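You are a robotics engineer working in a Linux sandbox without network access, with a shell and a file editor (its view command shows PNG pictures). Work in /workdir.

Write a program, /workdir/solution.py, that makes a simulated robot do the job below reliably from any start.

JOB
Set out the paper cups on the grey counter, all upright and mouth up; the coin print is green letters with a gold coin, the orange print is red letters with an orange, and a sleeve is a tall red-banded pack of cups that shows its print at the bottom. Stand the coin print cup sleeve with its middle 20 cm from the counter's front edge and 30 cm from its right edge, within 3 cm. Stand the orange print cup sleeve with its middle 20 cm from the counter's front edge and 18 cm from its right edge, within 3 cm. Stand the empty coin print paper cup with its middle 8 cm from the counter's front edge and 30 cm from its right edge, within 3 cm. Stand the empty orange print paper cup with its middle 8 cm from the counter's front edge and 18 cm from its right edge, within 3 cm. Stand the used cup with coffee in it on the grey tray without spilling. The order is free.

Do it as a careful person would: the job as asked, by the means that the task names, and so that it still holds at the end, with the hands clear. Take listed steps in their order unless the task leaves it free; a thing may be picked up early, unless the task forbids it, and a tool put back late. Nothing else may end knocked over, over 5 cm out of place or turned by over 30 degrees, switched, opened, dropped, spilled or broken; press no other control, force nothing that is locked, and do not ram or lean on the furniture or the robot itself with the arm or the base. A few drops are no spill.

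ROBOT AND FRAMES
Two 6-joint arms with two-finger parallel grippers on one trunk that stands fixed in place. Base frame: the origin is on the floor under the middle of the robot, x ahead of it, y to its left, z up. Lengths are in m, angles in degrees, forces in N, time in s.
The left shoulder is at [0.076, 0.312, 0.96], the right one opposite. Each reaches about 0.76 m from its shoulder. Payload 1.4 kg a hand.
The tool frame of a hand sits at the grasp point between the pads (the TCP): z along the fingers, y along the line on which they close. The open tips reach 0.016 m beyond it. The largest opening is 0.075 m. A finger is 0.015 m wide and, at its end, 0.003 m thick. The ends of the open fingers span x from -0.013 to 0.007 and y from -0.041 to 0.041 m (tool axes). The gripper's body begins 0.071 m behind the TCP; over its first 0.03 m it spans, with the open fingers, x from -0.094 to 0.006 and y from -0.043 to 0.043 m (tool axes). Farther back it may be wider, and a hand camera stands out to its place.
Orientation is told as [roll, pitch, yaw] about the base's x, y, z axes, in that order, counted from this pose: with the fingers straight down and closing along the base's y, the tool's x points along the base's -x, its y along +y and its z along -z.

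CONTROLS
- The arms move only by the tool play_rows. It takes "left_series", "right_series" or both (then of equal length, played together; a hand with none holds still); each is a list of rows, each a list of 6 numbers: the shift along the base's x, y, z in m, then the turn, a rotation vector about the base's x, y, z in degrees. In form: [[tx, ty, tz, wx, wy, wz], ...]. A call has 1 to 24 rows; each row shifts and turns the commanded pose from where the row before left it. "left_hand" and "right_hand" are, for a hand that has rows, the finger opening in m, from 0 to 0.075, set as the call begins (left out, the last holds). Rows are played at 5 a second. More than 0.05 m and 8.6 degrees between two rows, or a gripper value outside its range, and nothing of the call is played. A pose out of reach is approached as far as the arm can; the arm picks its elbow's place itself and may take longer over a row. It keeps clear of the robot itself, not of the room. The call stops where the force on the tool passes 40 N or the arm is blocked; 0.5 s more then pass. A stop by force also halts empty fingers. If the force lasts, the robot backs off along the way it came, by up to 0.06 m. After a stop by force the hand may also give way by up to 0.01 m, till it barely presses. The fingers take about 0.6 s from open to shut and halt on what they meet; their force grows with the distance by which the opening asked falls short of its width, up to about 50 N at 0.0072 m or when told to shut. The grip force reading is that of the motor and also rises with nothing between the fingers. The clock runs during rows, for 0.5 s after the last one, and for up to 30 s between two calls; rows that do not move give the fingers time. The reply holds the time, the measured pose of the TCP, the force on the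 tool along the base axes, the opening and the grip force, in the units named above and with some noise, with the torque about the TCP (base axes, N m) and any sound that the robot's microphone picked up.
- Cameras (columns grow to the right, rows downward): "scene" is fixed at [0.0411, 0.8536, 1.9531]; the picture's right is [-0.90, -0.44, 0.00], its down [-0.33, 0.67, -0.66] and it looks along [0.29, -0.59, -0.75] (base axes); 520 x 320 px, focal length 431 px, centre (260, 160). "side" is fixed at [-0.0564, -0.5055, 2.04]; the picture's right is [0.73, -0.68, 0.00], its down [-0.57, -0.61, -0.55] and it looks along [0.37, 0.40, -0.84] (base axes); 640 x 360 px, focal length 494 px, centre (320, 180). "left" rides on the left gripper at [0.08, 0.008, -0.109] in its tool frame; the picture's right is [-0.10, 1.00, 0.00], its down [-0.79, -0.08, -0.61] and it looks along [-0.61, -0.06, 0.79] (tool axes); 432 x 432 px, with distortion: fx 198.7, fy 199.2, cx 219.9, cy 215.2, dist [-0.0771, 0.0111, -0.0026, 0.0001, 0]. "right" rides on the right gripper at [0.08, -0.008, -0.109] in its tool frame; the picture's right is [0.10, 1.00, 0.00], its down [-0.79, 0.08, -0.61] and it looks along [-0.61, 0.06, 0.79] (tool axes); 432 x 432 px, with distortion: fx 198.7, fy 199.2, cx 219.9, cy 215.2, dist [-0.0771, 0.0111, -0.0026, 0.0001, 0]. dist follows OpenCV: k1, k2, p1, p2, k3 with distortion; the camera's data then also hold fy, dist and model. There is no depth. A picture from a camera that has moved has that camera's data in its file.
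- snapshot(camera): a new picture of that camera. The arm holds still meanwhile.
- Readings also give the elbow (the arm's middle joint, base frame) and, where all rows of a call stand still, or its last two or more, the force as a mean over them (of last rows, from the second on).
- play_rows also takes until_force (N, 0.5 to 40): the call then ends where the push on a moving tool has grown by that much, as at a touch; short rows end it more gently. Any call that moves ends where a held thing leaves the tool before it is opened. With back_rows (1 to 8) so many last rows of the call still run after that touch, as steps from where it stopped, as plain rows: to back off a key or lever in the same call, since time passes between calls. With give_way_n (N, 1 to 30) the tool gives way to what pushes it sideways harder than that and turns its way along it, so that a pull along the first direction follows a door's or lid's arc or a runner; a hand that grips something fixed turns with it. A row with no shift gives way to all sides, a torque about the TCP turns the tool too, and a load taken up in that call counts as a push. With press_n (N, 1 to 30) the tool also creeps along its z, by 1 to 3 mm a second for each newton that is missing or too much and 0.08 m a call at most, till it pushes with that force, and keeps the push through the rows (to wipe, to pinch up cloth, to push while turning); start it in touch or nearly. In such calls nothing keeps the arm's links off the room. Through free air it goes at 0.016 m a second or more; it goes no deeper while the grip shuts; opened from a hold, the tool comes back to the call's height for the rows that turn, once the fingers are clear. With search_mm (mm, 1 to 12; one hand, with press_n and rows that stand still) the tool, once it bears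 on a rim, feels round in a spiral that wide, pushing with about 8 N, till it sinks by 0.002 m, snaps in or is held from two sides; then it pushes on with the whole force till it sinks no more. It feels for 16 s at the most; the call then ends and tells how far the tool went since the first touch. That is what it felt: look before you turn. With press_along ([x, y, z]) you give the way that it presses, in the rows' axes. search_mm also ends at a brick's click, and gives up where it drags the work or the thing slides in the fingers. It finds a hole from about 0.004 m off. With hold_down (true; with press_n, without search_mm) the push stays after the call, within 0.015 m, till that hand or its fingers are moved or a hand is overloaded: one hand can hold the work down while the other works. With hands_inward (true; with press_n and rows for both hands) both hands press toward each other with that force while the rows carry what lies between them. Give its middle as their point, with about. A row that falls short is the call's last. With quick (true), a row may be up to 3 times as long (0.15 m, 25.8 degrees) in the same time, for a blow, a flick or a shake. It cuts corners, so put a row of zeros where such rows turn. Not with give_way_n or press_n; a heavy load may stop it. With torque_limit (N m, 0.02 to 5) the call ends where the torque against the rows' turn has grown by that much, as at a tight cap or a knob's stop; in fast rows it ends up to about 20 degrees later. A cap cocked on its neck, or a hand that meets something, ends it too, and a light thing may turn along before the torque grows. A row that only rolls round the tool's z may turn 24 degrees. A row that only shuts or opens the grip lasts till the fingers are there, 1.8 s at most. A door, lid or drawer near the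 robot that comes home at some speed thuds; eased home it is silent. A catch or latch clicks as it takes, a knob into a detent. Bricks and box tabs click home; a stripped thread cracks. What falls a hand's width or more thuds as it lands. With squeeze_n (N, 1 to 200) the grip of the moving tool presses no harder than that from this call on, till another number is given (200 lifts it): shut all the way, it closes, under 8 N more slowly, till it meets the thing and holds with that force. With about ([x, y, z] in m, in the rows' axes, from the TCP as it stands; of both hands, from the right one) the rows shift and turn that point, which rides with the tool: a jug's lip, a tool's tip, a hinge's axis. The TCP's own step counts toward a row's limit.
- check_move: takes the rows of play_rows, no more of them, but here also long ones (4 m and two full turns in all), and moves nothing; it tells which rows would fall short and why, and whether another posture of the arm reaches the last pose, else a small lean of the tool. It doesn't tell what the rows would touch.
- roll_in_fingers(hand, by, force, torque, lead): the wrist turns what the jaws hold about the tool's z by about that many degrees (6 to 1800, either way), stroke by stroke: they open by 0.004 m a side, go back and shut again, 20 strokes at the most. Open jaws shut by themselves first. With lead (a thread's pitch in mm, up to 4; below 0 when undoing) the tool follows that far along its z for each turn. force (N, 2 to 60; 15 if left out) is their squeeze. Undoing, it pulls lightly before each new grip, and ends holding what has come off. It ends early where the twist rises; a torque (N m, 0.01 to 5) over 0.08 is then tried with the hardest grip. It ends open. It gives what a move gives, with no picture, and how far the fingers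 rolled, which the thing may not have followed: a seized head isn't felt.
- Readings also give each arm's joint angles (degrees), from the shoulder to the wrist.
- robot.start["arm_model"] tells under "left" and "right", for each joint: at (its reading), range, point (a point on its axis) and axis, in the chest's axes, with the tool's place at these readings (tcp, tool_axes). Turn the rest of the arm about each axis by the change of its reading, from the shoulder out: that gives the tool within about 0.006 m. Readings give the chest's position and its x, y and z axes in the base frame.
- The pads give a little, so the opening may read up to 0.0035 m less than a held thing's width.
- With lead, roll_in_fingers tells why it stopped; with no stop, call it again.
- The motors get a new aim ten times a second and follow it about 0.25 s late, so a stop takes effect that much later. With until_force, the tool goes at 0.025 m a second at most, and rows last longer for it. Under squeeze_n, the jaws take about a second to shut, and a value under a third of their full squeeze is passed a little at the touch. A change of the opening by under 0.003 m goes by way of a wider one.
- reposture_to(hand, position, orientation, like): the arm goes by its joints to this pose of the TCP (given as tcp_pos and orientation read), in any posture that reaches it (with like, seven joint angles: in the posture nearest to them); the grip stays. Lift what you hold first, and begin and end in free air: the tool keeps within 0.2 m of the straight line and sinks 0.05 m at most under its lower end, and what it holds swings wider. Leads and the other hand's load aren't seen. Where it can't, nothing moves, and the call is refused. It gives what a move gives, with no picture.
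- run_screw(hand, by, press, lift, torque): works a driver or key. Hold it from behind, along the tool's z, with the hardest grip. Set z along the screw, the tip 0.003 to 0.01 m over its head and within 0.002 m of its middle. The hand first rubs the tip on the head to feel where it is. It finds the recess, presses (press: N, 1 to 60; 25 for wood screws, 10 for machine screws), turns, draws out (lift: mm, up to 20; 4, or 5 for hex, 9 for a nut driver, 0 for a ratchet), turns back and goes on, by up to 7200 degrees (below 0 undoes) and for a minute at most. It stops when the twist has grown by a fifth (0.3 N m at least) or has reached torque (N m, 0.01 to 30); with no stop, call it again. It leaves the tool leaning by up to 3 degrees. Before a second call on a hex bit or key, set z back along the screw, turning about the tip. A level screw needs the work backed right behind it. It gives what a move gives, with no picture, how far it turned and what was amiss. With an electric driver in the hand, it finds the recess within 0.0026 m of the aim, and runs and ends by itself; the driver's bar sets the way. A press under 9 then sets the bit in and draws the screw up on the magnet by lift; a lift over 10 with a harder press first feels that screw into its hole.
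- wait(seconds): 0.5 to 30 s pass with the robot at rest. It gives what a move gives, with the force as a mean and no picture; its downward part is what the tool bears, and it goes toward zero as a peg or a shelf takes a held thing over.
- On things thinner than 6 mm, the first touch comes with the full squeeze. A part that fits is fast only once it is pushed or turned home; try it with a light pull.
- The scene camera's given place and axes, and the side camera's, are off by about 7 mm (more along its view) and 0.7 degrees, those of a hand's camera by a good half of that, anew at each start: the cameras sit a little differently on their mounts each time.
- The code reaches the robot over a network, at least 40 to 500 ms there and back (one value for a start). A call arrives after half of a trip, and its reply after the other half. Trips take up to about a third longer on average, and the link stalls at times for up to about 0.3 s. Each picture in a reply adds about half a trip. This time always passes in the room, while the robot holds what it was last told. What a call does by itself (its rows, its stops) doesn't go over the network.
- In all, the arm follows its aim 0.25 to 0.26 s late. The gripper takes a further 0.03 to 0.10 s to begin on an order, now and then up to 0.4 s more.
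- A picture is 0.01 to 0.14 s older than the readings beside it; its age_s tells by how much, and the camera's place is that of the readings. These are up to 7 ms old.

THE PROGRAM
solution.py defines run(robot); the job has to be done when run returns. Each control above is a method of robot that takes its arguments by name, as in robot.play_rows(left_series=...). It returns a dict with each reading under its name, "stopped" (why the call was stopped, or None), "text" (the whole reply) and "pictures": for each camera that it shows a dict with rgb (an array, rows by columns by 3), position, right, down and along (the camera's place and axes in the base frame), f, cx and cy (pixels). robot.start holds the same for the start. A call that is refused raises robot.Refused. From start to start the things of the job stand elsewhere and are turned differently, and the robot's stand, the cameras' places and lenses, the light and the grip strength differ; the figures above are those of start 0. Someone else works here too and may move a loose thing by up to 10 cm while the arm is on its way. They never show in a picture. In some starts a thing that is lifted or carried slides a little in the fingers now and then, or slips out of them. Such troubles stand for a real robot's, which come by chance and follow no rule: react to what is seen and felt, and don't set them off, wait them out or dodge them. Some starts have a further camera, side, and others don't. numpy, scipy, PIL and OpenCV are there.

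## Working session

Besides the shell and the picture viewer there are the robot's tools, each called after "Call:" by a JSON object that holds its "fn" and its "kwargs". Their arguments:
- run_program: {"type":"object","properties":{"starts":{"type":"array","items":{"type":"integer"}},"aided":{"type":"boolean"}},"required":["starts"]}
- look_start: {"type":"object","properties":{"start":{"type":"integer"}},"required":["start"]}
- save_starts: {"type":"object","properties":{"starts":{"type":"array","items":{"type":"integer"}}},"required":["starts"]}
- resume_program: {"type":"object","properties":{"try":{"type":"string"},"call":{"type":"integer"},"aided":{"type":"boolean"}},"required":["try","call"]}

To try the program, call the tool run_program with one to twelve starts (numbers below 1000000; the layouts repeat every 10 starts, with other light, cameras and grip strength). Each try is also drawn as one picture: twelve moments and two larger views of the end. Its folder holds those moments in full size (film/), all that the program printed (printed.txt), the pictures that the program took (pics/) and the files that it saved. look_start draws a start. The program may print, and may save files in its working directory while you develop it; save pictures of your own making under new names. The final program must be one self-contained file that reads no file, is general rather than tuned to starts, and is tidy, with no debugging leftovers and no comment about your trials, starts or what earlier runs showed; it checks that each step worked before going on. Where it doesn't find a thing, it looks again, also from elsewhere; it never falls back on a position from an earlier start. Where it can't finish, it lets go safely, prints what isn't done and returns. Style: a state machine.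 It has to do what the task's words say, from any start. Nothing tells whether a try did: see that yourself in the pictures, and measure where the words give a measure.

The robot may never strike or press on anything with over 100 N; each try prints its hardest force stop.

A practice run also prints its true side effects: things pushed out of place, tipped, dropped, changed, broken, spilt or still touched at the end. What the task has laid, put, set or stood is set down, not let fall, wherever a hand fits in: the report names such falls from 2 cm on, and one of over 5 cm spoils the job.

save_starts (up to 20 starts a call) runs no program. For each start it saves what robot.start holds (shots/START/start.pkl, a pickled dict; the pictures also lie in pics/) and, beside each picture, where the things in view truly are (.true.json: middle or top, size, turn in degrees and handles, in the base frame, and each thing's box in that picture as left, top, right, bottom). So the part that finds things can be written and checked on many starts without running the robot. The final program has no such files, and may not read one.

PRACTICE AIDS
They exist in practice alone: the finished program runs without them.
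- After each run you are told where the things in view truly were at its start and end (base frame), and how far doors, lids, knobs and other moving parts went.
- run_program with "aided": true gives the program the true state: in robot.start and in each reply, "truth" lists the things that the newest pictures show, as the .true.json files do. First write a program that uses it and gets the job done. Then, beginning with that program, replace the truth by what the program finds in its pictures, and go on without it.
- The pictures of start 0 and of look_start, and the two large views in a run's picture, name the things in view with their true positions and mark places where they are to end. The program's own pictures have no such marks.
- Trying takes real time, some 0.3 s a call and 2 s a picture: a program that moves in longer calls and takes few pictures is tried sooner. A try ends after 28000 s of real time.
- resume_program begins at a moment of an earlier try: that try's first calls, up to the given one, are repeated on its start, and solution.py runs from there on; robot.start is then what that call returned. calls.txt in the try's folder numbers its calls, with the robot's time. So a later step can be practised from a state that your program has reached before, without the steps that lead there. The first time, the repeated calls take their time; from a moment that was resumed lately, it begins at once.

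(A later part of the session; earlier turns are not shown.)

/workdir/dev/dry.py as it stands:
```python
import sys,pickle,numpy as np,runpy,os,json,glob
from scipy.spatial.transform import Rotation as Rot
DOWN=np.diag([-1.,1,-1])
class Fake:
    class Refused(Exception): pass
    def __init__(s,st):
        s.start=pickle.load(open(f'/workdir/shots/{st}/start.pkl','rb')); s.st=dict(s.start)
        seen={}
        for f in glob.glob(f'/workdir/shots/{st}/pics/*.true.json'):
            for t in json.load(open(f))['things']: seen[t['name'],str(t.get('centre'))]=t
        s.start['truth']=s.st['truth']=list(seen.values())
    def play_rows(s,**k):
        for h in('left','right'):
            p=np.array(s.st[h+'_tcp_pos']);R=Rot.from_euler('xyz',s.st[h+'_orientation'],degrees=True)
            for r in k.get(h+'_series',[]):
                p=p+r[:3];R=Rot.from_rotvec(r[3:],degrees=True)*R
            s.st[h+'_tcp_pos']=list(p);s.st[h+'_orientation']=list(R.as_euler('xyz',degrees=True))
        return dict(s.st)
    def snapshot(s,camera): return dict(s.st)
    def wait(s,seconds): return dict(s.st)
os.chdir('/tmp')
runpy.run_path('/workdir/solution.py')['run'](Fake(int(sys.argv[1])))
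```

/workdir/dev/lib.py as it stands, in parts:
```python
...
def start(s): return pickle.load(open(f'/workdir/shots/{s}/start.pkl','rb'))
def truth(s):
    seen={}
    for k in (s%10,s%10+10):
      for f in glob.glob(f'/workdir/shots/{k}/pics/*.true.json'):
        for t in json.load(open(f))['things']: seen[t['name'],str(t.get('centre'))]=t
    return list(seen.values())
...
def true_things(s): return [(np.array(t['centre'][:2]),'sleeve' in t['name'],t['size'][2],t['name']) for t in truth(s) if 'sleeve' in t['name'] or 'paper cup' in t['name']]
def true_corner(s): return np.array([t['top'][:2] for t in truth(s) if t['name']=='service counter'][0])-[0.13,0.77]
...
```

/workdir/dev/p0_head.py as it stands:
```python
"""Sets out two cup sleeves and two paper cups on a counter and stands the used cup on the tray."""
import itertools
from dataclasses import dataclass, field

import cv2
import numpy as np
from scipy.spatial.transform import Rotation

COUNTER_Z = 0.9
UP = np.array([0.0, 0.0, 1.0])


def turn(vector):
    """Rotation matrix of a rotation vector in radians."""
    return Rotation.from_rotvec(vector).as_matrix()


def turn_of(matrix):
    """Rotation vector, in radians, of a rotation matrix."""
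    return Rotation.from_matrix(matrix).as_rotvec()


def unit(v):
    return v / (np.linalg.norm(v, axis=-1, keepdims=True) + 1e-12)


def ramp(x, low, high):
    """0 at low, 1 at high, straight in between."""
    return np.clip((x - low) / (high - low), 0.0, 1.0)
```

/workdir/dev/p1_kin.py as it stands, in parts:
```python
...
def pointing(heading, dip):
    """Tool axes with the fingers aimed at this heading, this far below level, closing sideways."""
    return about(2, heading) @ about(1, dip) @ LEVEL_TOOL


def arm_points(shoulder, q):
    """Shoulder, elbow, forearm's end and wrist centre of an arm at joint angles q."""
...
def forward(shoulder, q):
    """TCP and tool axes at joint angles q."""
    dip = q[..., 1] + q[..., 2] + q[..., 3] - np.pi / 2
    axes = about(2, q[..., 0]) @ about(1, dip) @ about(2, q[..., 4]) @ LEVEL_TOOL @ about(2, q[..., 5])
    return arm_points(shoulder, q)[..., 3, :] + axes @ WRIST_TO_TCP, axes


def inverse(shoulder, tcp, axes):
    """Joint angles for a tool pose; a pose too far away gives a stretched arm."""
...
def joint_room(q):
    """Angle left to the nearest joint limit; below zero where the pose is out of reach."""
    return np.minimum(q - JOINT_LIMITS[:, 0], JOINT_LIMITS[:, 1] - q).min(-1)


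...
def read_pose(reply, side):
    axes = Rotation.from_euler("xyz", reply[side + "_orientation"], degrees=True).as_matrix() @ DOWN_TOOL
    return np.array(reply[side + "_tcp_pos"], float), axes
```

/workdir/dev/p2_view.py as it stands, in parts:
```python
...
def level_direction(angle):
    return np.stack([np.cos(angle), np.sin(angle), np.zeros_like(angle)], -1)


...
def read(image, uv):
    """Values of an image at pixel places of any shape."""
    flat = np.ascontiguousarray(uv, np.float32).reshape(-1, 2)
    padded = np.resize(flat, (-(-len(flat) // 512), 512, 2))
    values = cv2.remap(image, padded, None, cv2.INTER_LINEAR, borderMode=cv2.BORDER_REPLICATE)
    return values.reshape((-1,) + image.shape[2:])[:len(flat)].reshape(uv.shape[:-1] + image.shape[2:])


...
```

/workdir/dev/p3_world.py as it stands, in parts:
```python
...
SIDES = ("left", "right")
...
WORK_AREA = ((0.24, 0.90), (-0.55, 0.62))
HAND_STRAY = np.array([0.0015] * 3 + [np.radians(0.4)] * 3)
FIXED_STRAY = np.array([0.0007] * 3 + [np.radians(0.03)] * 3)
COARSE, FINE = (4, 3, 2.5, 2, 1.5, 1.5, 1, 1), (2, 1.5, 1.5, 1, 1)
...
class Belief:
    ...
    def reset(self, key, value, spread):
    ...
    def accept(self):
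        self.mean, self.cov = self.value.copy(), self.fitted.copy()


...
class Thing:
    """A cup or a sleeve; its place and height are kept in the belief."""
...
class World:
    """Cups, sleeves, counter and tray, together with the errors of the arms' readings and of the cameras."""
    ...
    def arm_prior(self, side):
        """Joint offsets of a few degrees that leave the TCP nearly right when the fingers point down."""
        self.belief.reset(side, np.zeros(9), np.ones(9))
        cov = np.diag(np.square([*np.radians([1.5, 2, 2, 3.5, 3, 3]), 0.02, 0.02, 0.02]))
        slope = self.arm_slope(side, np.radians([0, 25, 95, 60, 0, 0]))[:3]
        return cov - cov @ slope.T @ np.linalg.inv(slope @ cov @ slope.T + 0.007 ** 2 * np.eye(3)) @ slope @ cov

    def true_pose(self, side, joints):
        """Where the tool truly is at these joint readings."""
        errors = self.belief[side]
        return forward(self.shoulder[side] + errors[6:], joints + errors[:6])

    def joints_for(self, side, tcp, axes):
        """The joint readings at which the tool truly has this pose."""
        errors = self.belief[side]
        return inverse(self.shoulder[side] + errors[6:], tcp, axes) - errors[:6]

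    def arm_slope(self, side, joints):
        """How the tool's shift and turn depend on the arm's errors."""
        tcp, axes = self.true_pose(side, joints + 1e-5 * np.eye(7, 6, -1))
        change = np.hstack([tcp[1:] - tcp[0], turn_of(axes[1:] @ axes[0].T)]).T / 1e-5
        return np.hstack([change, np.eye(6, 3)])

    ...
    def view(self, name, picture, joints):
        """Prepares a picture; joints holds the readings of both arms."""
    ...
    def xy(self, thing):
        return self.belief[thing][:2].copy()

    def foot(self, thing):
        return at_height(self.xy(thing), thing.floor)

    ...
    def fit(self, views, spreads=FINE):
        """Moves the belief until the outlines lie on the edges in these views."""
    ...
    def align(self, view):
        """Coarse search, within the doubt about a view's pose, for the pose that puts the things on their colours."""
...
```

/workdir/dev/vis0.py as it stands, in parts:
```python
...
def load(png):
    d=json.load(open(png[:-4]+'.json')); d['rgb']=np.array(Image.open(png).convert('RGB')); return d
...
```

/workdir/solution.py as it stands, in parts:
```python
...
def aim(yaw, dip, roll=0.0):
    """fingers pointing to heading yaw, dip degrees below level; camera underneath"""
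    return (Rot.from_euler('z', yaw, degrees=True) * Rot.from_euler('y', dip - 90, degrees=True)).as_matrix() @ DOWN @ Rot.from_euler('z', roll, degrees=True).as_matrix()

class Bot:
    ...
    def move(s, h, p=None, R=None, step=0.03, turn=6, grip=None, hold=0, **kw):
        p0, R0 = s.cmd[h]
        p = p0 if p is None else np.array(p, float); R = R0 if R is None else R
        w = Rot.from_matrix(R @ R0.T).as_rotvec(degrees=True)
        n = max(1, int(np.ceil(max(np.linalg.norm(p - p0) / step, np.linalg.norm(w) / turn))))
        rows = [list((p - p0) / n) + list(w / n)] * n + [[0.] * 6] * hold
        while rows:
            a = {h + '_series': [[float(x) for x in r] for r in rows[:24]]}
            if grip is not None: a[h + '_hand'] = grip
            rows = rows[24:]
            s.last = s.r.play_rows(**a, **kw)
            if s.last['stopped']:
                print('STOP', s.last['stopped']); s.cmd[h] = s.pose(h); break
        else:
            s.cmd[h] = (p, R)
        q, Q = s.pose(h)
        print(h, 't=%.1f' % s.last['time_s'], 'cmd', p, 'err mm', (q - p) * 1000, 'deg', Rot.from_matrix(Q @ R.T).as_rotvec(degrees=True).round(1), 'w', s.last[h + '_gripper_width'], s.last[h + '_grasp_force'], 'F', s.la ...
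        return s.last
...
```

```bash
cd /workdir && python3 -c "
exec(open('/workdir/dev/lib.py').read())
for s in range(10):
    if s==4: continue
    c=true_corner(s)
    print(s,'corner',c, [ (n.replace(' print','').replace(' paper','').replace('empty ','').replace('cup sleeve','S')[:10],tuple(p.round(3).tolist())) for p,sl,h,n in sorted(true_things(s),key=lambda t:t[3])], [ (t.get('top'),t.get('turn')) for t in truth(s) if 'tray' in t['name']][:1])
print(truth(0))
"
```

```text
0 corner [ 0.35 -0.33] [('coin S', (0.658, -0.005)), ('coin cup', (0.394, 0.054)), ('orange S', (0.597, -0.25)), ('orange cup', (0.53, 0.036)), ('orange cup', (0.63, -0.131))] [([0.544, 0.326, 0.904], None)]
1 corner [ 0.35 -0.38] [('coin S', (0.631, 0.013)), ('coin cup', (0.397, 0.037)), ('orange S', (0.579, -0.27)), ('orange cup', (0.512, 0.03)), ('orange cup', (0.583, -0.111))] [([0.689, 0.255, 0.904], None)]
2 corner [ 0.35 -0.43] [('coin S', (0.697, -0.074)), ('coin cup', (0.465, -0.02)), ('orange S', (0.647, -0.319)), ('orange cup', (0.569, -0.037)), ('orange cup', (0.673, -0.208))] [([0.631, 0.211, 0.904], None)]
3 corner [ 0.35 -0.38] [('coin S', (0.699, -0.01)), ('coin cup', (0.448, 0.008)), ('orange S', (0.647, -0.248)), ('orange cup', (0.561, 0.013)), ('orange cup', (0.673, -0.105))] [([0.677, 0.27, 0.904], None)]
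5 corner [ 0.3  -0.43] [('coin S', (0.709, -0.06)), ('coin cup', (0.486, -0.024)), ('orange S', (0.65, -0.303)), ('orange cup', (0.596, -0.02)), ('orange cup', (0.669, -0.197))] [([0.656, 0.21, 0.904], None)]
6 corner [ 0.3  -0.13] [('coin S', (0.714, 0.229)), ('coin cup', (0.477, 0.264)), ('orange S', (0.675, -0.059)), ('orange cup', (0.591, 0.28)), ('orange cup', (0.703, 0.093))] [([0.603, 0.529, 0.904], None)]
7 corner [ 0.3  -0.43] [('coin S', (0.705, -0.063)), ('coin cup', (0.452, -0.018)), ('orange S', (0.658, -0.3)), ('orange cup', (0.604, -0.02)), ('orange cup', (0.686, -0.166))] [([0.61, 0.221, 0.904], None)]
8 corner [ 0.35 -0.38] [('coin S', (0.675, -0.031)), ('coin cup', (0.448, -0.01)), ('orange S', (0.607, -0.303)), ('orange cup', (0.551, -0.011)), ('orange cup', (0.635, -0.159))] [([0.523, 0.257, 0.904], None)]
9 corner [ 0.35 -0.38] [('coin S', (0.703, -0.01)), ('coin cup', (0.435, 0.01)), ('orange S', (0.635, -0.26)), ('orange cup', (0.586, 0.02)), ('orange cup', (0.66, -0.11))] [([0.568, 0.264, 0.904], None)]
[{'name': 'orange print paper cup', 'centre': [0.53, 0.036, 0.939], 'size': [0.073, 0.073, 0.079], 'yaw': -141.0, 'tilt': 0, 'foot_top_z': [0.9, 0.979], 'box': [18, 278, 74, 329]}, {'name': 'tray', 'top': [0.544, 0.326, 0.904], 'size': [0.37, 0.26], 'yaw': 177.0}, {'name': 'orange print paper cup', 'centre': [0.63, -0.131, 0.939], 'size': [0.073, 0.073, 0.079], 'yaw': 176.0, 'tilt': 0, 'foot_top_z': [0.9, 0.979], 'box': [-6, 300, 35, 342]}, {'name': 'service counter', 'top': [0.48, 0.44, 0.9], 'size': [1.44, 0.2], 'yaw': -90.0}, {'name': 'coin print paper cup', 'centre': [0.394, 0.054, 0.939], 'size': [0.073, 0.073, 0.079], 'yaw': 0.0, 'tilt': 0, 'foot_top_z': [0.9, 0.979], 'box': [-11, 236, 45, 293]}, {'name': 'coin print cup sleeve', 'centre': [0.658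, -0.005, 1.002], 'size': [0.075, 0.075, 0.203], 'yaw': -82.0, 'tilt': 0, 'foot_top_z': [0.9, 1.103], 'box': [-7, 304, 91, 413]}, {'name': 'orange print cup sleeve', 'centre': [0.597, -0.25, 1.005], 'size': [0.075, 0.075, 0.21], 'yaw': -107.0, 'tilt': 0, 'foot_top_z': [0.9, 1.11], 'box': [-9, 295, 3, 315]}, {'name': 'sorting tray', 'centre': [0.544, 0.326, 0.911], 'size': [0.43, 0.32, 0.022], 'yaw': 177.0, 'tilt': 0, 'foot_top_z': [0.9, 0.922], 'box': [65, 217, 257, 308]}, {'name': 'microfibre cloth', 'centre': [0.51, 0.669, 0.903], 'corners': [[0.666, 0.507, 0.903], [0.668, 0.829, 0.905], [0.345, 0.839, 0.903], [0.343, 0.515, 0.904]], 'top_z': 0.905, 'own_corners': [[0.345, 0.839, 0.903], [0.343, 0.515, 0.904], [0.666, 0.507, 0.903], [0.668, 0.829, 0.905]], 'lies_open': 1.0, 'box': [260, 204, 451, 321]}, {'name': 'right stock cupboard door', 'centre': [0.394, -0.084, 0.51], 'handles': [[0.347, 0.094, 0.747]], 'moves': 'turns', 'axis': [0.0, 0.0, 1.0], 'pivot': [0.385, -0.308, 0.509], 'now': 0.0, 'shut_open': [0.0, 108.0], 'box': [-11, 137, 166, 226]}, {'name': 'ink pad', 'centre': [0.76, -0.254, 0.908], 'size': [0.11, 0.144, 0.016], 'yaw': -90.0, 'tilt': 0, 'foot_top_z': [0.9, 0.916], 'box': [-4, 314, 48, 339]}]
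```

```bash
cd /workdir && ls -la /tmp/err.pkl; python3 -c "
exec(open('/workdir/dev/lib.py').read())
E=pickle.load(open('/tmp/err.pkl','rb'))
for k,L in E.items():
    print(k)
    for q,t,s in L: print('  ',np.degrees(q).round(0),(t[:3]*1000).round(1),np.degrees(t[3:]).round(2),np.round(s,2))
"
```

```text
-rw-r--r-- 1 agent agent 17249 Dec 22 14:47 /tmp/err.pkl
(5, 'right')
   [ 31.  19.  65.  45. -26.  19.] [-15.6   9.   24.5] [ 2.3  -6.63 -1.81] 0.77
   [-21.  -3.  87.  53.  44. -38.] [-15.1  -9.6  18.8] [-3.79 -5.7  -2.03] 0.73
   [ 43.  -0.  61.  82. -28.  32.] [-13.8  16.1  23.6] [ 3.34 -6.21 -1.32] 0.75
   [ 43.  -8. 100.  36. -30.  21.] [-21.9  11.   26.4] [ 3.92 -6.09 -1.26] 0.76
   [ 25. -26. 102.  54.  -7.   6.] [-13.7   7.9  27.7] [ 1.84 -6.91 -1.93] 0.77
   [ 50. -12.  94.  66. -39.  46.] [-16.5  17.5  20.5] [ 4.17 -6.26 -0.9 ] 0.75
   [16.  1. 99. 13.  5. -2.] [-18.5   3.5  30.8] [ 1.23 -6.6  -2.2 ] 0.77
   [ 19. -14. 100.  35.  -9.   5.] [-15.5   2.6  28.7] [ 1.48 -6.83 -2.03] 0.78
   [ 38.  29.  51.  55. -42.  34.] [-19.9  12.4  22.1] [ 2.91 -6.57 -1.22] 0.75
   [ 24. -37. 120.  39.  -7.   4.] [-16.1   3.3  29.9] [ 2.23 -6.81 -1.83] 0.77
   [  3. -16. 100.  56.  16. -19.] [-13.7  -1.4  21.8] [-1.51 -7.54 -1.87] 0.75
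   [ 24. -28. 106.  50.  -3.   3.] [-14.6   5.4  26.4] [ 1.72 -7.13 -2.58] 0.76
(5, 'left')
   [-26. -32. 108.  42. -16.   8.] [-10.7   2.2   8.6] [ 0.48 -2.54 -0.44] 0.79
   [ -8.  -4.  95.  29. -33.  17.] [-7.4 -1.5  8.5] [ 0.86 -2.52 -0.35] 0.8
   [-68.  -6. 106.  22.  39. -22.] [-14.7  -4.7   4.2] [ 0.52 -1.81 -0.81] 0.79
   [-61.  29.  35.  69.  38. -29.] [-10.2 -11.    4.9] [ 0.39 -1.28 -0.88] 0.79
   [-60.  13.  73.  54.  30. -29.] [-14.2  -7.9   4.7] [ 0.44 -1.57 -1.04] 0.78
   [-21. -19. 102.  37. -20.  11.] [-8.   0.8 10.8] [ 0.69 -2.19 -0.72] 0.8
   [-47.  14.  70.  50.  16. -15.] [-5.6 -6.8  4.5] [ 0.41 -1.62 -0.96] 0.8
   [-21. -13.  89.  44. -10.   6.] [-6.9 -2.3  6.8] [ 0.51 -2.35 -0.47] 0.8
   [-50.  29.  46.  61.  32. -29.] [-6.5 -7.   4.9] [ 0.39 -1.15 -0.87] 0.79
   [-36.  -9.  94.  38.  -2.   1.] [-11.8  -2.    8.2] [ 0.42 -2.15 -0.76] 0.79
   [-16. -29. 106.  38. -15.   7.] [-8.2 -1.1  6.2] [ 0.46 -2.63 -0.45] 0.79
   [-17.   8.  80.  45. -29.  25.] [-2.7 -0.2 10.2] [ 0.85 -1.87 -0.52] 0.81
(0, 'right')
   [-11.  -5.  90.  53.  43. -36.] [-10.7   0.4  20.3] [-0.29 -4.51 -0.24] 0.74
   [ 51.   1.  91.  39. -37.  28.] [-15.6  13.3  15.4] [ 4.38 -2.8   0.51] 0.8
   [ 39. -20.  98.  53. -16.  13.] [-13.8  17.6  18.6] [ 3.6  -3.55 -0.02] 0.79
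   [-15. -10.  97.  54.  44. -42.] [-16.   -1.6  19.9] [-0.69 -4.65 -0.97] 0.74
   [ 59.   0.  83.  72. -43.  56.] [-21.7  18.6   5.4] [ 4.74 -3.4  -0.1 ] 0.78
   [ 30.  -9.  95.  36. -14.   9.] [-12.3  11.9  19.8] [ 3.09 -4.16  0.44] 0.79
   [ 39. -30. 118.  36. -17.  11.] [-14.8  12.5  19.5] [ 3.67 -3.65  0.15] 0.8
   [ 17. -14.  99.  53.  11. -12.] [-12.1  10.8  16.7] [ 1.74 -5.04 -0.76] 0.76
   [ 39. -21. 102.  48. -13.  10.] [-14.   15.1  17.9] [ 3.57 -3.64 -0.17] 0.78
   [ 54.  17.  55.  76. -43.  48.] [-13.7  19.3  11.6] [ 4.45 -2.61 -0.08] 0.8
   [ -7. -16.  78.  69.  27. -22.] [-9.8  4.3 21.7] [ 0.22 -5.08 -0.33] 0.78
   [ 24. -12.  98.  27.  -1.   0.] [-10.3   5.6  25.2] [ 2.72 -3.17  0.91] 0.77
(0, 'left')
   [-38.   4.  82.  47.   6.  -5.] [  0.2  16.7 -10. ] [ 4.11  4.06 -1.49] 0.74
   [ -4. -13.  87.  50. -30.  19.] [  4.2   6.8 -15.4] [ 0.89  4.43 -0.96] 0.75
   [-43.  12.  70.  49.  22. -19.] [  4.5  13.4 -13. ] [ 4.4   3.72 -1.44] 0.76
   [-21. -14.  97.  43. -19.  13.] [  0.9  13.8 -14.3] [ 2.51  4.06 -1.42] 0.75
   [  6. -27. 102.  47. -40.  22.] [  2.2   9.2 -11.5] [ 0.2   4.41 -1.  ] 0.76
   [-13. -29. 114.  42. -18.  13.] [ -1.1  11.2 -15.2] [ 1.94  4.15 -1.02] 0.76
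   [-52.  12.  60.  49.  27. -16.] [  7.6  12.7 -15.2] [ 5.3   2.96 -1.16] 0.75
   [-16.   1.  80.  64. -18.  23.] [-0.3 11.7 -6.4] [ 2.03  4.69 -1.55] 0.74
   [ -8.  17.  48.  78. -35.  38.] [ 3.8  6.9 -6.8] [ 1.28  4.81 -1.48] 0.74
   [-11.   3.  83.  54. -30.  31.] [ 2.7 10.7 -7.1] [ 1.73  4.85 -1.41] 0.75
   [-44.  33.  29.  79.  16. -19.] [ 3.5 16.1 -6.5] [ 4.68  4.63 -1.54] 0.74
   [-48.   8.  67.  52.  19. -14.] [ 7.4 12.8  4.2] [ 2.45  0.78 -1.07] 0.74
(16, 'right')
   [33. -2. 89. 35. -0.  0.] [  6.3  -7.9 -19.4] [-6.16  2.45  0.29] 0.78
   [ 27.  22.  44.  72.  17. -18.] [  5.6  -6.  -12.4] [-5.65  4.05  1.44] 0.76
   [ 24.   8.  57.  82.  14. -20.] [ -6.8  -9.  -13.5] [-5.06  1.71  1.66] 0.74
   [30. 16. 68. 37.  4. -3.] [  6.2  -6.3 -18.6] [-6.11  2.64  0.16] 0.78
   [31. 17. 48. 74.  5. -6.] [ 1.1 -8.6 -8. ] [-6.06  2.99  0.83] 0.73
   [ 31.  -2.  83.  58.   9. -10.] [ -0.8 -15.8 -15.6] [-5.28  1.89  1.27] 0.75
   [ 65.  24.  48.  69. -36.  37.] [  9.  -14.5 -12.4] [-8.43 -0.07  1.59] 0.78
   [34. -7. 98. 34.  0. -0.] [  8.   -8.  -20.1] [-5.98  2.46  0.99] 0.74
   [ 12.   5.  76.  53.  39. -32.] [ -2.1  -5.6 -13.5] [-3.82  2.5   0.31] 0.74
   [ 56.  34.  37.  60. -40.  30.] [ 10.3  -7.9 -16. ] [-8.53  1.21  0.44] 0.79
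   [ 17.  19.  62.  61.  28. -31.] [ -2.3 -11.1 -14.2] [-4.02  2.8   1.07] 0.74
   [ 39.  21.  71.  27. -10.   5.] [  9.3  -7.6 -20.5] [-6.92  2.44  0.16] 0.78
(16, 'left')
   [  4.   6.  76.  34. -25.  12.] [-0.6  4.4 -9.2] [-3.11  3.32  1.01] 0.78
   [-25. -16.  91.  54.  15. -12.] [ 0.5  5.8 -5. ] [-1.19  2.87  0.97] 0.79
   [-18. -12.  88.  51.   4.  -3.] [-0.9  3.4 -6.6] [-1.62  2.98  0.9 ] 0.79
   [ -2. -50. 131.  37. -19.   9.] [-4.3  0.7 -9.4] [-2.44  3.    0.66] 0.77
   [-19. -21.  92.  51.   4.  -2.] [ 0.3  4.6 -7.2] [-1.62  3.03  0.9 ] 0.78
   [-10. -27. 108.  51.  -7.   6.] [13.7 12.9  6.9] [-1.08  4.81 -0.96] 0.57
   [-24.  18.  49.  76.  12. -16.] [ 0.7  6.  -3.2] [-1.11  2.8   1.68] 0.79
   [  1. -11.  96.  51. -18.  17.] [ 6.6  7.1 -6.4] [-2.83  3.64  0.06] 0.65
   [ -9. -10.  94.  44.   2.  -1.] [-0.8  4.1 -6.5] [-2.25  2.89  1.19] 0.79
   [-32.  18.  64.  53.  38. -31.] [ 3.   6.7 -6.7] [-0.7   1.83  0.63] 0.78
   [-42.  10.  62.  81.  36. -50.] [ 1.7  8.2 -2.1] [-0.22  1.83  1.48] 0.77
   [-25. -14.  83.  71.   7.  -8.] [ 2.1  4.9 -5.8] [-1.24  2.88  1.41] 0.76
(3, 'right')
   [ 37.  28.  50.  52. -32.  25.] [-1. -2. -5.] [-2.77  1.87  0.52] 0.71
   [-12.  -7.  92.  49.  39. -30.] [-7.3  0.3  1.1] [ 0.13  2.58 -0.08] 0.73
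   [ 49.  -1.  92.  38. -36.  26.] [-2.8 -4.8 -6.5] [-3.24  0.84  0.91] 0.76
   [-18.  -1.  80.  81.  37. -58.] [-8.3 -6.2  0.8] [1.1  2.07 0.54] 0.74
   [ 37. -20.  98.  54. -16.  14.] [-6.3 -7.  -5.1] [-2.69  1.09  0.92] 0.72
   [-16. -12.  99.  51.  41. -37.] [-8.   0.4 -0.6] [ 0.56  2.19 -0.06] 0.74
   [ 57.  -2.  85.  71. -42.  55.] [-6.  -5.7 -3.2] [-3.34  0.27  0.6 ] 0.76
   [23.  5. 95. 13.  0.  0.] [-0.7 -2.8 -7.5] [-1.86  2.19  1.33] 0.76
   [ 29.  -9.  95.  35. -17.  10.] [-2.2 -2.4 -5.9] [-2.36  1.76  0.57] 0.76
   [ 38. -31. 119.  36. -19.  12.] [-4.6 -5.6 -6.5] [-2.76  1.18  0.93] 0.74
   [ 16. -15. 100.  52.   9. -10.] [-8.5 -3.4 -1.9] [-1.55  1.91  0.45] 0.73
   [ 37. -22. 103.  49. -13.  10.] [-6.2 -5.7 -5.7] [-2.73  1.12  0.88] 0.73
(3, 'left')
   [ -7. -33. 106.  49. -33.  19.] [-8.5  7.5  5.9] [ 0.58 -1.66 -0.36] 0.75
   [-58.  24.  45.  72.  38. -38.] [-4.1 -0.3  2.6] [ 1.38 -0.71 -1.07] 0.75
   [  1.  -1.  91.  35. -43.  25.] [-2.3  5.3  6. ] [ 0.49 -1.06 -0.76] 0.76
   [-52.  24.  46.  63.  29. -25.] [-4.6 -1.   2. ] [ 1.18 -0.86 -1.04] 0.75
   [-63. -16. 115.  22.  35. -19.] [-7.1 -0.2  1.4] [ 1.51 -1.73 -0.67] 0.76
   [-56.  13.  58.  59.  34. -25.] [-6.7 -2.6  2.5] [ 1.31 -1.11 -0.96] 0.75
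   [-55.   2.  85.  50.  26. -24.] [-11.   -0.7   1.4] [ 1.14 -1.41 -1.1 ] 0.77
   [ -9. -20. 102.  43. -32.  20.] [-7.3  5.7  8.8] [ 0.75 -1.22 -0.71] 0.75
   [-40.   6.  80.  47.  10. -10.] [-7.7  1.2  7.5] [ 1.32 -0.77 -1.01] 0.77
   [ -8. -14.  89.  47. -22.  14.] [-5.9  4.8  5.8] [ 0.68 -1.18 -0.76] 0.75
   [-45.  16.  66.  52.  28. -23.] [-4.2 -0.4  2.7] [ 1.19 -0.76 -0.93] 0.76
   [-25. -14.  97.  41. -12.   8.] [-9.6  4.1  6.3] [ 0.9  -1.54 -0.8 ] 0.75
```

```bash
cd /workdir && cat > /tmp/a.py <<'E'
exec(open('/workdir/dev/lib.py').read())
E=pickle.load(open('/tmp/err.pkl','rb'))
W=np.array([1/0.002]*3+[1/np.radians(0.3)]*3)
def sag(w,side,q):
    # gravity torque proxies: horizontal distance of wrist from each pitch joint
    P=arm_points(np.zeros(3),q); tcp,ax=forward(np.zeros(3),q); c=tcp-0.12*ax[:,2]
    d=np.array([np.cos(q[0]),np.sin(q[0]),0])
    return np.array([(c-P[0])@d,(c-P[1])@d,(c-P[2])@d])
for model in ('q','q+shift','q+shift+sag','q+shift+rot', 'q+rot'):
  print(model); allr=[]
  for (s,side),L in E.items():
    w=World(start(s))
    A=[];b=[]
    for q,t,su in L:
        if su<0.7 or abs(t[2]-0.0042)<1e-4: continue
        S=w.arm_slope(side,q)
        if model=='q': S=S[:,:6]
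        if 'sag' in model: S=np.hstack([S,S[:,1:4]*sag(w,side,q)])
        if 'rot' in model:
            tcp,ax=w.true_pose(side,q); r=tcp-w.shoulder[side]
            R=np.vstack([np.cross(np.eye(3),r).T,np.eye(3)])[:,:2]
            S=np.hstack([S if 'shift' in model else S[:,:6],R])
        A.append(S*W[:,None]); b.append(t*W)
    A=np.vstack(A);b=np.concatenate(b)
    x=np.linalg.solve(A.T@A+np.eye(A.shape[1])*10,A.T@b); r=((b-A@x).reshape(-1,6)/W); allr.append(r)
    y=x.copy(); 
    print(' ',s,side,np.degrees(x[:6]).round(1),(x[6:]*1000).round(0),'rms',(r[:,:3].std(0)*1000).round(1),np.degrees(r[:,3:].std(0)).round(2))
  r=np.vstack(allr); print('  ALL',(r[:,:3].std(0)*1000).round(1),np.degrees(r[:,3:].std(0)).round(2))
E
python3 /tmp/a.py
```

```text
q
  5 right [ 2.8 -5.2  2.4 -3.7 -4.1  1.9] [] rms [ 2.7 10.1  8.9] [0.22 0.78 0.33]
  5 left [-1.5 -1.2  0.3 -0.4  1.3  0.9] [] rms [3.1 4.7 3.8] [0.25 0.41 0.13]
  0 right [ 2.  -3.5  1.3 -2.7 -0.8  1.8] [] rms [4.1 8.4 5.6] [0.23 0.67 0.47]
  0 left [ 1.8  2.9 -3.1  5.7 -1.7  2.7] [] rms [2.3 2.5 5.5] [0.49 0.43 0.14]
  16 right [-0.3  3.3 -3.6  5.7 -1.6 -3.6] [] rms [4.2 2.8 4. ] [0.24 0.63 0.31]
  16 left [ 1.4  1.1 -0.9  2.2 -1.6 -1.7] [] rms [1.4 1.4 2.7] [0.34 0.27 0.25]
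  3 right [ 0.   0.6 -1.   3.  -0.2 -1.1] [] rms [2.  2.5 2.1] [0.41 0.46 0.45]
  3 left [-0.6 -0.8 -0.2  0.7  0.6  1.4] [] rms [2.6 4.6 3.4] [0.39 0.29 0.11]
  ALL [4.5 5.6 5. ] [0.35 0.55 0.39]
q+shift
  5 right [ 0.3  0.3 -0.1 -7.1 -2.5  0.3] [-38.   2.   7.] rms [1.5 1.  1.1] [0.19 0.23 0.35]
  5 left [-0.   0.8  0.8 -2.9  0.3  1.7] [-17.   0.   9.] rms [2.6 2.1 2.2] [0.26 0.26 0.13]
  0 right [-0.2 -0.1  1.1 -5.9  0.5  0.4] [-27.   3.  10.] rms [2.8 1.7 2.7] [0.12 0.5  0.44]
  0 left [-0.1  0.1  2.8  2.5 -0.4  1.5] [13.  9. 14.] rms [2.  1.5 1.6] [0.19 0.35 0.13]
  16 right [-0.2  0.3  0.4  4.8 -1.7 -3.6] [11.  6.  2.] rms [3.2 3.1 2.3] [0.24 0.62 0.31]
  16 left [ 0.4 -0.2  2.   0.7 -0.9 -2.3] [5. 5. 8.] rms [1.8 0.8 1.1] [0.26 0.14 0.24]
  3 right [ 0.2  0.7 -0.2  2.1 -0.2 -1. ] [-2. -2.  4.] rms [2.3 2.1 2.2] [0.43 0.43 0.46]
  3 left [ 0.   1.  -0.3 -1.1  0.2  1.7] [-13.   4.   6.] rms [2.8 1.3 2.1] [0.36 0.36 0.12]
  ALL [2.5 1.8 2. ] [0.27 0.4  0.31]
q+shift+sag
  5 right [ 0.4 -0.9  2.1 -8.1 -2.6  0.4] [-36.   2.  11.  41. -55.  73.] rms [1.5 0.8 0.8] [0.14 0.19 0.35]
  5 left [-0.6 -1.6  4.7 -4.7  0.8  1.2] [ -13.    2.   14.   75. -106.  197.] rms [2.3 1.6 2.3] [0.21 0.2  0.13]
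  0 right [-0.1 -1.1  2.  -6.7  0.5  0.5] [-26.   3.  12.  50. -14. 106.] rms [2.9 1.8 2.8] [0.16 0.42 0.44]
  0 left [-0.7 -1.8  5.   1.8  0.   1.1] [ 16.  10.  16.  65. -59.  41.] rms [1.9 1.6 1.8] [0.12 0.24 0.13]
  16 right [ 0.1 -2.6  2.8  4.4 -2.  -3.3] [  15.    6.    5.   94.  -23. -186.] rms [2.8 2.9 2.4] [0.18 0.59 0.31]
  16 left [ 0.3 -1.1  3.6 -0.1 -0.9 -2.4] [  6.   5.  10.  31. -45.  97.] rms [1.7 0.9 0.9] [0.23 0.15 0.24]
  3 right [ 0.2  0.   0.5  1.7 -0.2 -1. ] [  -1.   -2.    7.   25.   21. -101.] rms [2.1 2.1 2.3] [0.43 0.42 0.46]
  3 left [-0.3 -0.4 -0.8 -1.8  0.4  1.5] [-11.   5.   7.  66.  48. 173.] rms [2.4 1.4 2.3] [0.36 0.32 0.11]
  ALL [2.3 1.8 2.1] [0.26 0.36 0.31]
q+shift+rot
  5 right [ 0.3  0.2  0.  -7.2 -2.4  0.5] [-37.   1.   8.  -3.  -1.] rms [1.5 1.  1. ] [0.18 0.23 0.35]
  5 left [ 0.1  0.9  1.4 -3.1 -0.2  1.2] [-14.   2.  10.   4. -16.] rms [2.6 2.1 1.8] [0.2  0.25 0.17]
  0 right [ 0.  -0.2  1.8 -6.2  1.1  1.6] [-23.  -3.  12. -20. -13.] rms [3.  1.7 1.2] [0.09 0.47 0.38]
  0 left [-0.2  0.   2.9  2.4 -0.4  1.4] [13.  9. 14.  2.  2.] rms [2.  1.5 1.6] [0.18 0.34 0.13]
  16 right [-0.1  0.4  1.1  4.8 -1.1 -2.8] [ 17.   3.   1.  -7. -21.] rms [3.1 2.9 2. ] [0.24 0.6  0.3 ]
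  16 left [ 0.7  0.8  0.7  1.9 -0.8 -1.6] [  6.  -1.   2. -18. -13.] rms [1.9 0.7 1. ] [0.12 0.14 0.2 ]
  3 right [ 0.4  1.6 -0.6  2.9  0.2 -0. ] [  4.  -7.   0.  -8. -29.] rms [2.5 2.  0.9] [0.16 0.28 0.38]
  3 left [ 0.2  1.6  0.1 -0.9 -0.4  1.3] [ -9.   4.   5.  -2. -25.] rms [2.7 1.3 1.5] [0.13 0.26 0.15]
  ALL [2.5 1.8 1.4] [0.17 0.35 0.28]
q+rot
  5 right [ 1.  -4.   2.7 -3.8 -1.4  2.7] [-30. -39.] rms [2.9 8.1 8.7] [0.51 0.52 0.46]
  5 left [-0.2 -0.2  0.6 -0.6 -0.5  0.3] [ 10. -33.] rms [2.9 3.9 2.1] [0.19 0.34 0.24]
  0 right [ 0.5 -2.4  1.7 -2.9  1.3  2.5] [-24. -37.] rms [4.2 7.  3.2] [0.44 0.51 0.36]
  0 left [ 0.5  2.6 -3.4  5.9  0.2  3.1] [-23.  20.] rms [2.  2.5 4.6] [0.3  0.38 0.22]
  16 right [-0.5  3.3 -3.5  5.7 -1.4 -3.6] [-3. -3.] rms [4.1 2.8 4.1] [0.25 0.64 0.3 ]
  16 left [ 0.6  1.7 -0.8  2.1 -0.4 -1.4] [-21.  -6.] rms [1.8 1.5 2. ] [0.16 0.15 0.2 ]
  3 right [-0.1  1.7 -0.8  2.8  0.  -1. ] [  5. -22.] rms [2.  2.2 1.8] [0.15 0.36 0.43]
  3 left [ 0.2  0.7  0.3  0.4 -0.6  1.1] [ -4. -35.] rms [2.6 3.2 2.1] [0.26 0.24 0.17]
  ALL [3.8 4.6 4.3] [0.31 0.43 0.33]
```

```bash
cd /workdir && python3 - <<'E'
import re
p='/workdir/dev/p3_world.py'; s=open(p).read()
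s=s.replace("HAND_STRAY = np.array([0.0015] * 3 + [np.radians(0.4)] * 3)","HAND_STRAY = np.array([0.0022] * 3 + [np.radians(0.4)] * 3)")
s=s.replace("np.radians([1.5, 2, 2, 3.5, 3, 3]), 0.02, 0.02, 0.02]","np.radians([0.7, 1.0, 1.6, 4.5, 2.2, 2.2]), 0.025, 0.012, 0.012]")
open(p,'w').write(s)
E
python3 - <<'E'
exec(open('/workdir/dev/lib.py').read())
E=pickle.load(open('/tmp/err.pkl','rb'))
W=np.array([1/0.002]*3+[1/np.radians(0.3)]*3)
# at which pose is the TCP error smallest?
X={}
for (s,side),L in E.items():
    w=World(start(s));A=[];b=[]
    for q,t,su in L:
        if su<0.7 or abs(t[2]-0.0042)<1e-4: continue
        A.append(w.arm_slope(side,q)*W[:,None]); b.append(t*W)
    A=np.vstack(A);b=np.concatenate(b)
    x=np.linalg.solve(A.T@A+np.eye(9)*10,A.T@b); X[s,side]=x
    C=w.belief.cov[w.belief.index[side],w.belief.index[side]]
    print(s,side,'chi2',round(x@np.linalg.solve(C,x),1),[ (w.arm_slope(side,np.radians(q))[:3]@x*1000).round(0) for q in ([0,25,95,60,0,0],[0,8,118,54,0,0],[0,40,60,80,0,0])])
E
cat > dev/xlib.py <<'E'

import pickle
np.set_printoptions(precision=4, suppress=True, linewidth=170)
LOG = open('log.txt', 'w')
def log(*a): print(*a, file=LOG, flush=True)
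class X:
    def __init__(s, robot):
        s.r = robot; s.last = robot.start; s.w = w = World(robot.start)
        s.aim = {h: s.joints(h) for h in SIDES}; s.moves = []; s.shots = []
        s.T = {}
        for t in robot.start['truth']:
            if 'cup sleeve' in t['name'] or 'paper cup' in t['name']:
                th = Thing('sleeve' in t['name'], t['name']); w.things.append(th)
                w.belief.reset(th, [*t['centre'][:2], t['size'][2]], [0.0007, 0.0007, 0.0005])
        for h in SIDES: w.view(h, robot.start['pictures'][h], s.both())
    def thing(s, name, near=None):
        c = [t for t in s.w.things if name in t.role]
        return min(c, key=lambda t: 0 if near is None else np.linalg.norm(s.w.xy(t) - near))
    def both(s): return {h: s.joints(h) for h in SIDES}
    def joints(s, h): return inverse(s.w.shoulder[h], *read_pose(s.last, h))
    def pose(s, h): return s.w.true_pose(h, s.joints(h))
    def follow(s, h, path, step=0.03, spin=6, hold=0, grip=None, **kw):
        sh = s.w.shoulder[h]; path = np.vstack([s.aim[h], path]); before = s.joints(h)
        fine = np.vstack([np.linspace(a, b, 20, endpoint=False) for a, b in zip(path, path[1:])] + [path[-1]])
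        p, R = forward(sh, fine)
        cost = np.maximum(np.linalg.norm(np.diff(p, axis=0), axis=1) / step, np.linalg.norm(turn_of(R[1:] @ R[:-1].transpose(0, 2, 1)), axis=1) / np.radians(spin))
        t = np.concatenate([[0], np.cumsum(cost + 1e-9)]); n = int(np.ceil(t[-1]))
        q = np.stack([np.interp(np.linspace(0, t[-1], n + 1), t, c) for c in fine.T], 1)
        p, R = forward(sh, q)
        rows = np.hstack([np.diff(p, axis=0), np.degrees(turn_of(R[1:] @ R[:-1].transpose(0, 2, 1)))]).tolist() + [[0.] * 6] * hold
        if grip is not None: kw[h + '_hand'] = grip
        s.aim[h] = q[-1]
        while rows:
            s.last = s.r.play_rows(**{h + '_series': rows[:24]}, **kw); rows = rows[24:]
            if s.last['stopped'] or 'out of reach' in s.last['text']:
                log('STOP', s.last['stopped'], s.last['text'][:300]); s.aim[h] = s.joints(h); break
        s.moves.append((h, q, before, s.joints(h), {k: v for k, v in s.last.items() if k != 'pictures'}))
        log(' ', h, 't=%.1f' % s.last['time_s'], 'dq', np.degrees(q[-1] - q[0]).round(1), 'lag', np.degrees(s.joints(h) - q[-1]).round(2), 'w', s.last[h + '_gripper_width'], s.last[h + '_grasp_force'], 'F', s.last[h + '_wrist_force'], s.last.get('sound', ''))
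    def line(s, h, p, R, fix=True, **kw):
        """straight to the true pose p,R; with fix the present lag is kept"""
        lag = s.aim[h] - s.joints(h)
        p0, R0 = s.pose(h) if fix else s.w.true_pose(h, s.aim[h])
        f = np.linspace(0, 1, 6)[1:, None]
        q = s.w.joints_for(h, p0 + f * (p - p0), turn(f * turn_of(R @ R0.T)) @ R0)
        s.follow(h, q + (lag if fix else 0), **kw)
        a, A = s.pose(h); log('   at', a, 'err mm', ((a - p) * 1000).round(1), 'deg', np.degrees(turn_of(A @ R.T)).round(1))
    def goto(s, h, p, R, **kw):
        q = s.w.joints_for(h, np.array(p), R); assert joint_room(q) > -0.03, np.degrees(q)
        s.follow(h, q[None], **kw)
    def grip(s, h, width, hold=5, **kw): s.follow(h, s.aim[h][None], grip=width, hold=hold, **kw)
    def park(s):
        for h, sg in (('left', 1), ('right', -1)):
            p, R = read_pose(s.last, h)
            if p[2] < 1: s.follow(h, inverse(s.w.shoulder[h], p + [-0.03, 0, 0.1], R)[None], step=0.045)
            s.follow(h, np.radians([[sg * 5, -45, 105, 70, 0, 0]]), step=0.045, spin=8)
    def snap(s, cam, tag='', fit=False, align=False):
        r = s.r.snapshot(camera=cam); s.shots.append((tag, cam, r, {k: v for k, v in s.last.items() if k != 'pictures'}))
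        log('snap', len(s.shots) - 1, cam, tag, [(t['name'].replace(' print', '').replace(' paper', ''), t['centre'], t['tilt']) for t in r.get('truth', []) if 'cup sleeve' in t['name'] or 'paper cup' in t['name']] if not fit else '')
        if fit:
            w = s.w; v = w.view(cam, r['pictures'][cam], s.both())
            if align: w.align(v)
            w.fit([v], COARSE); w.belief.accept()
            log('   fit stray', (v.stray[:3] * 1000).round(1), np.degrees(v.stray[3:]).round(2), [(k.role[:12], np.round(x, 2).tolist()) for k, x in v.support.items()])
            return v
    def save(s): pickle.dump(dict(moves=s.moves, shots=s.shots), open('log.pkl', 'wb'))
    def side_grasp(s, h, th, heading, dip, height, depth, squeeze, first=False, cams=('side',)):
        w = s.w; R = pointing(np.radians(heading), np.radians(dip)); d = level_direction(np.radians(np.float64(heading)))
        p = w.foot(th) + height * UP + depth * d
        if first:
            s.goto(h, p - 0.14 * d + 0.08 * UP, pointing(np.radians(heading), np.radians(max(dip, 35)))); s.snap(h, 'far', True, True)
        s.line(h, p - 0.09 * d + 0.01 * UP, R, fix=False); s.snap(h, 'pre', True, True)
        s.line(h, p - 0.06 * d, R, step=0.01); v = s.snap(h, 'pre2', True)
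        p = w.foot(th) + height * UP + depth * d - v.stray[:3]
        s.line(h, p - 0.03 * d, R, step=0.008); s.line(h, p - 0.012 * d, R, step=0.006); s.line(h, p, R, step=0.005)
        s.snap(h, 'around')
        s.grip(h, 0.0, 8, squeeze_n=squeeze); s.snap(h, 'shut')
        for c in cams: s.snap(c, 'shut')
        return p, R, d
E
cat > dev/x1.py <<'E'
def run(robot):
    x = X(robot); x.park(); w = x.w
    try:
        h = 'right'; th = x.thing('orange print cup sleeve')
        p, R, d = x.side_grasp(h, th, 5, 20, 0.058, -0.006, 20, True)
        x.line(h, p + 0.03 * UP, R, step=0.01); x.snap(h, 'lifted'); x.snap('side', 'lifted')
        p = p + [-0.06, 0.02, 0]
        x.line(h, p + 0.03 * UP, R, step=0.02); x.snap(h, 'moved')
        x.line(h, p + 0.008 * UP, R, step=0.008); x.line(h, p - 0.002 * UP, R, step=0.003); x.snap(h, 'down')
        x.grip(h, 0.075, 4); x.snap(h, 'open')
        x.line(h, p - 0.09 * d + 0.004 * UP, R, step=0.012); x.snap(h, 'back'); x.snap('side', 'back')
    finally: x.save()
E
cat > dev/bx.sh <<'E'
#!/bin/bash
cd /workdir/dev && cat p0_head.py p1_kin.py p2_view.py p3_world.py xlib.py $1 > ../solution.py
E
chmod +x dev/bx.sh; dev/bx.sh x1.py; sed -i "s/s.st=dict(s.start)/s.st=dict(s.start,stopped=None,text='')/" dev/dry.py; python3 dev/dry.py 0; tail -5 /tmp/log.txt
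```

```text
5 right chi2 8.1 [array([-8., -4.,  1.]), array([-8., -4.,  1.]), array([-7., -3.,  0.])]
5 left chi2 5.2 [array([-10.,   2.,   0.]), array([-11.,   2.,   1.]), array([-8.,  2., -1.])]
0 right chi2 5.9 [array([-8.,  4.,  2.]), array([-8.,  4.,  2.]), array([-6.,  4.,  2.])]
0 left chi2 11.2 [array([-13.,   8.,   5.]), array([-14.,   8.,   6.]), array([-9.,  8.,  5.])]
16 right chi2 8.2 [array([-12.,  -2.,   2.]), array([-12.,  -2.,   3.]), array([-11.,  -3.,   2.])]
16 left chi2 5.7 [array([-8.,  3.,  2.]), array([-9.,  2.,  2.]), array([-6.,  3.,  2.])]
3 right chi2 3.5 [array([-10.,  -2.,   2.]), array([-10.,  -3.,   3.]), array([-10.,  -2.,   2.])]
3 left chi2 4.4 [array([-8.,  6.,  1.]), array([-8.,  6.,  2.]), array([-7.,  6., -0.])]
snap 10 right open [('orange cup', [0.53, 0.036, 0.939], 0), ('orange cup', [0.63, -0.131, 0.939], 0), ('coin cup', [0.394, 0.054, 0.939], 0), ('coin cup sleeve', [0.658, -0.005, 1.002], 0), ('orange cup sleeve', [0.597, -0.25, 1.005], 0)]
  right t=0.0 dq [  1.7 -19.9  19.1   0.8  -1.6   0.6] lag [ 0.  0.  0. -0. -0. -0.] w 0.0749 0.1 F [-0.4, 0.7, 0.7] 
   at [ 0.4412 -0.2383  0.9623] err mm [-0.  0. -0.] deg [ 0. -0. -0.]
snap 11 right back [('orange cup', [0.53, 0.036, 0.939], 0), ('orange cup', [0.63, -0.131, 0.939], 0), ('coin cup', [0.394, 0.054, 0.939], 0), ('coin cup sleeve', [0.658, -0.005, 1.002], 0), ('orange cup sleeve', [0.597, -0.25, 1.005], 0)]
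snap 12 side back [('orange cup', [0.53, 0.036, 0.939], 0), ('orange cup', [0.63, -0.131, 0.939], 0), ('coin cup', [0.394, 0.054, 0.939], 0), ('coin cup sleeve', [0.658, -0.005, 1.002], 0), ('orange cup sleeve', [0.597, -0.25, 1.005], 0)]
```

Call:
{"fn": "run_program", "kwargs": {"starts": [0], "aided": true}}

```text
start 0: the program ran to its end; ended at 33 s after 29 calls; force stops 0; side effects: none; picture: runs/008_start0/film.png
truly, at the start (base frame, m): orange print paper cup middle [0.53, 0.036, 0.939], turned -141.0 degrees; tray top [0.544, 0.326, 0.904], turned 177.0 degrees; orange print paper cup middle [0.63, -0.131, 0.939], turned 176.0 degrees; service counter top [0.48, 0.44, 0.9], turned -90.0 degrees; coin print paper cup middle [0.394, 0.054, 0.939], turned 0.0 degrees; coin print cup sleeve middle [0.658, -0.005, 1.002], turned -82.0 degrees; orange print cup sleeve middle [0.597, -0.25, 1.005], turned -107.0 degrees; sorting tray middle [0.544, 0.326, 0.911], turned 177.0 degrees; microfibre cloth middle [0.51, 0.669, 0.903], its own corners [[0.345, 0.839, 0.903], [0.343, 0.515, 0.904], [0.666, 0.507, 0.903], [0.668, 0.829, 0.905]], 100% lying open; right stock cupboard door middle [0.394, -0.084, 0.51], turned to 0.0 degrees (shut 0.0, open 108.0); ink pad middle [0.76, -0.254, 0.908], turned -90.0 degrees
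truly, at the end (base frame, m): orange print paper cup middle [0.53, 0.036, 0.939], turned -141.0 degrees; tray top [0.544, 0.326, 0.904], turned 177.0 degrees; orange print paper cup middle [0.63, -0.131, 0.939], turned 176.0 degrees; service counter top [0.48, 0.44, 0.9], turned -90.0 degrees; coin print paper cup middle [0.394, 0.054, 0.939], turned 0.0 degrees; coin print cup sleeve middle [0.658, -0.005, 1.002], turned -82.0 degrees; orange print cup sleeve middle [0.538, -0.232, 1.005], turned -108.0 degrees; ink pad middle [0.76, -0.254, 0.908], turned -90.0 degrees; rubber stamp middle [0.78, -0.124, 0.939], turned -90.0 degrees; sorting tray middle [0.544, 0.326, 0.911], turned 177.0 degrees
truly, parts that move: right stock cupboard door turns from 0 (shut) to 108 (open) degrees: 0 at the start, 0 to 0 on the way, 0 at the end
```

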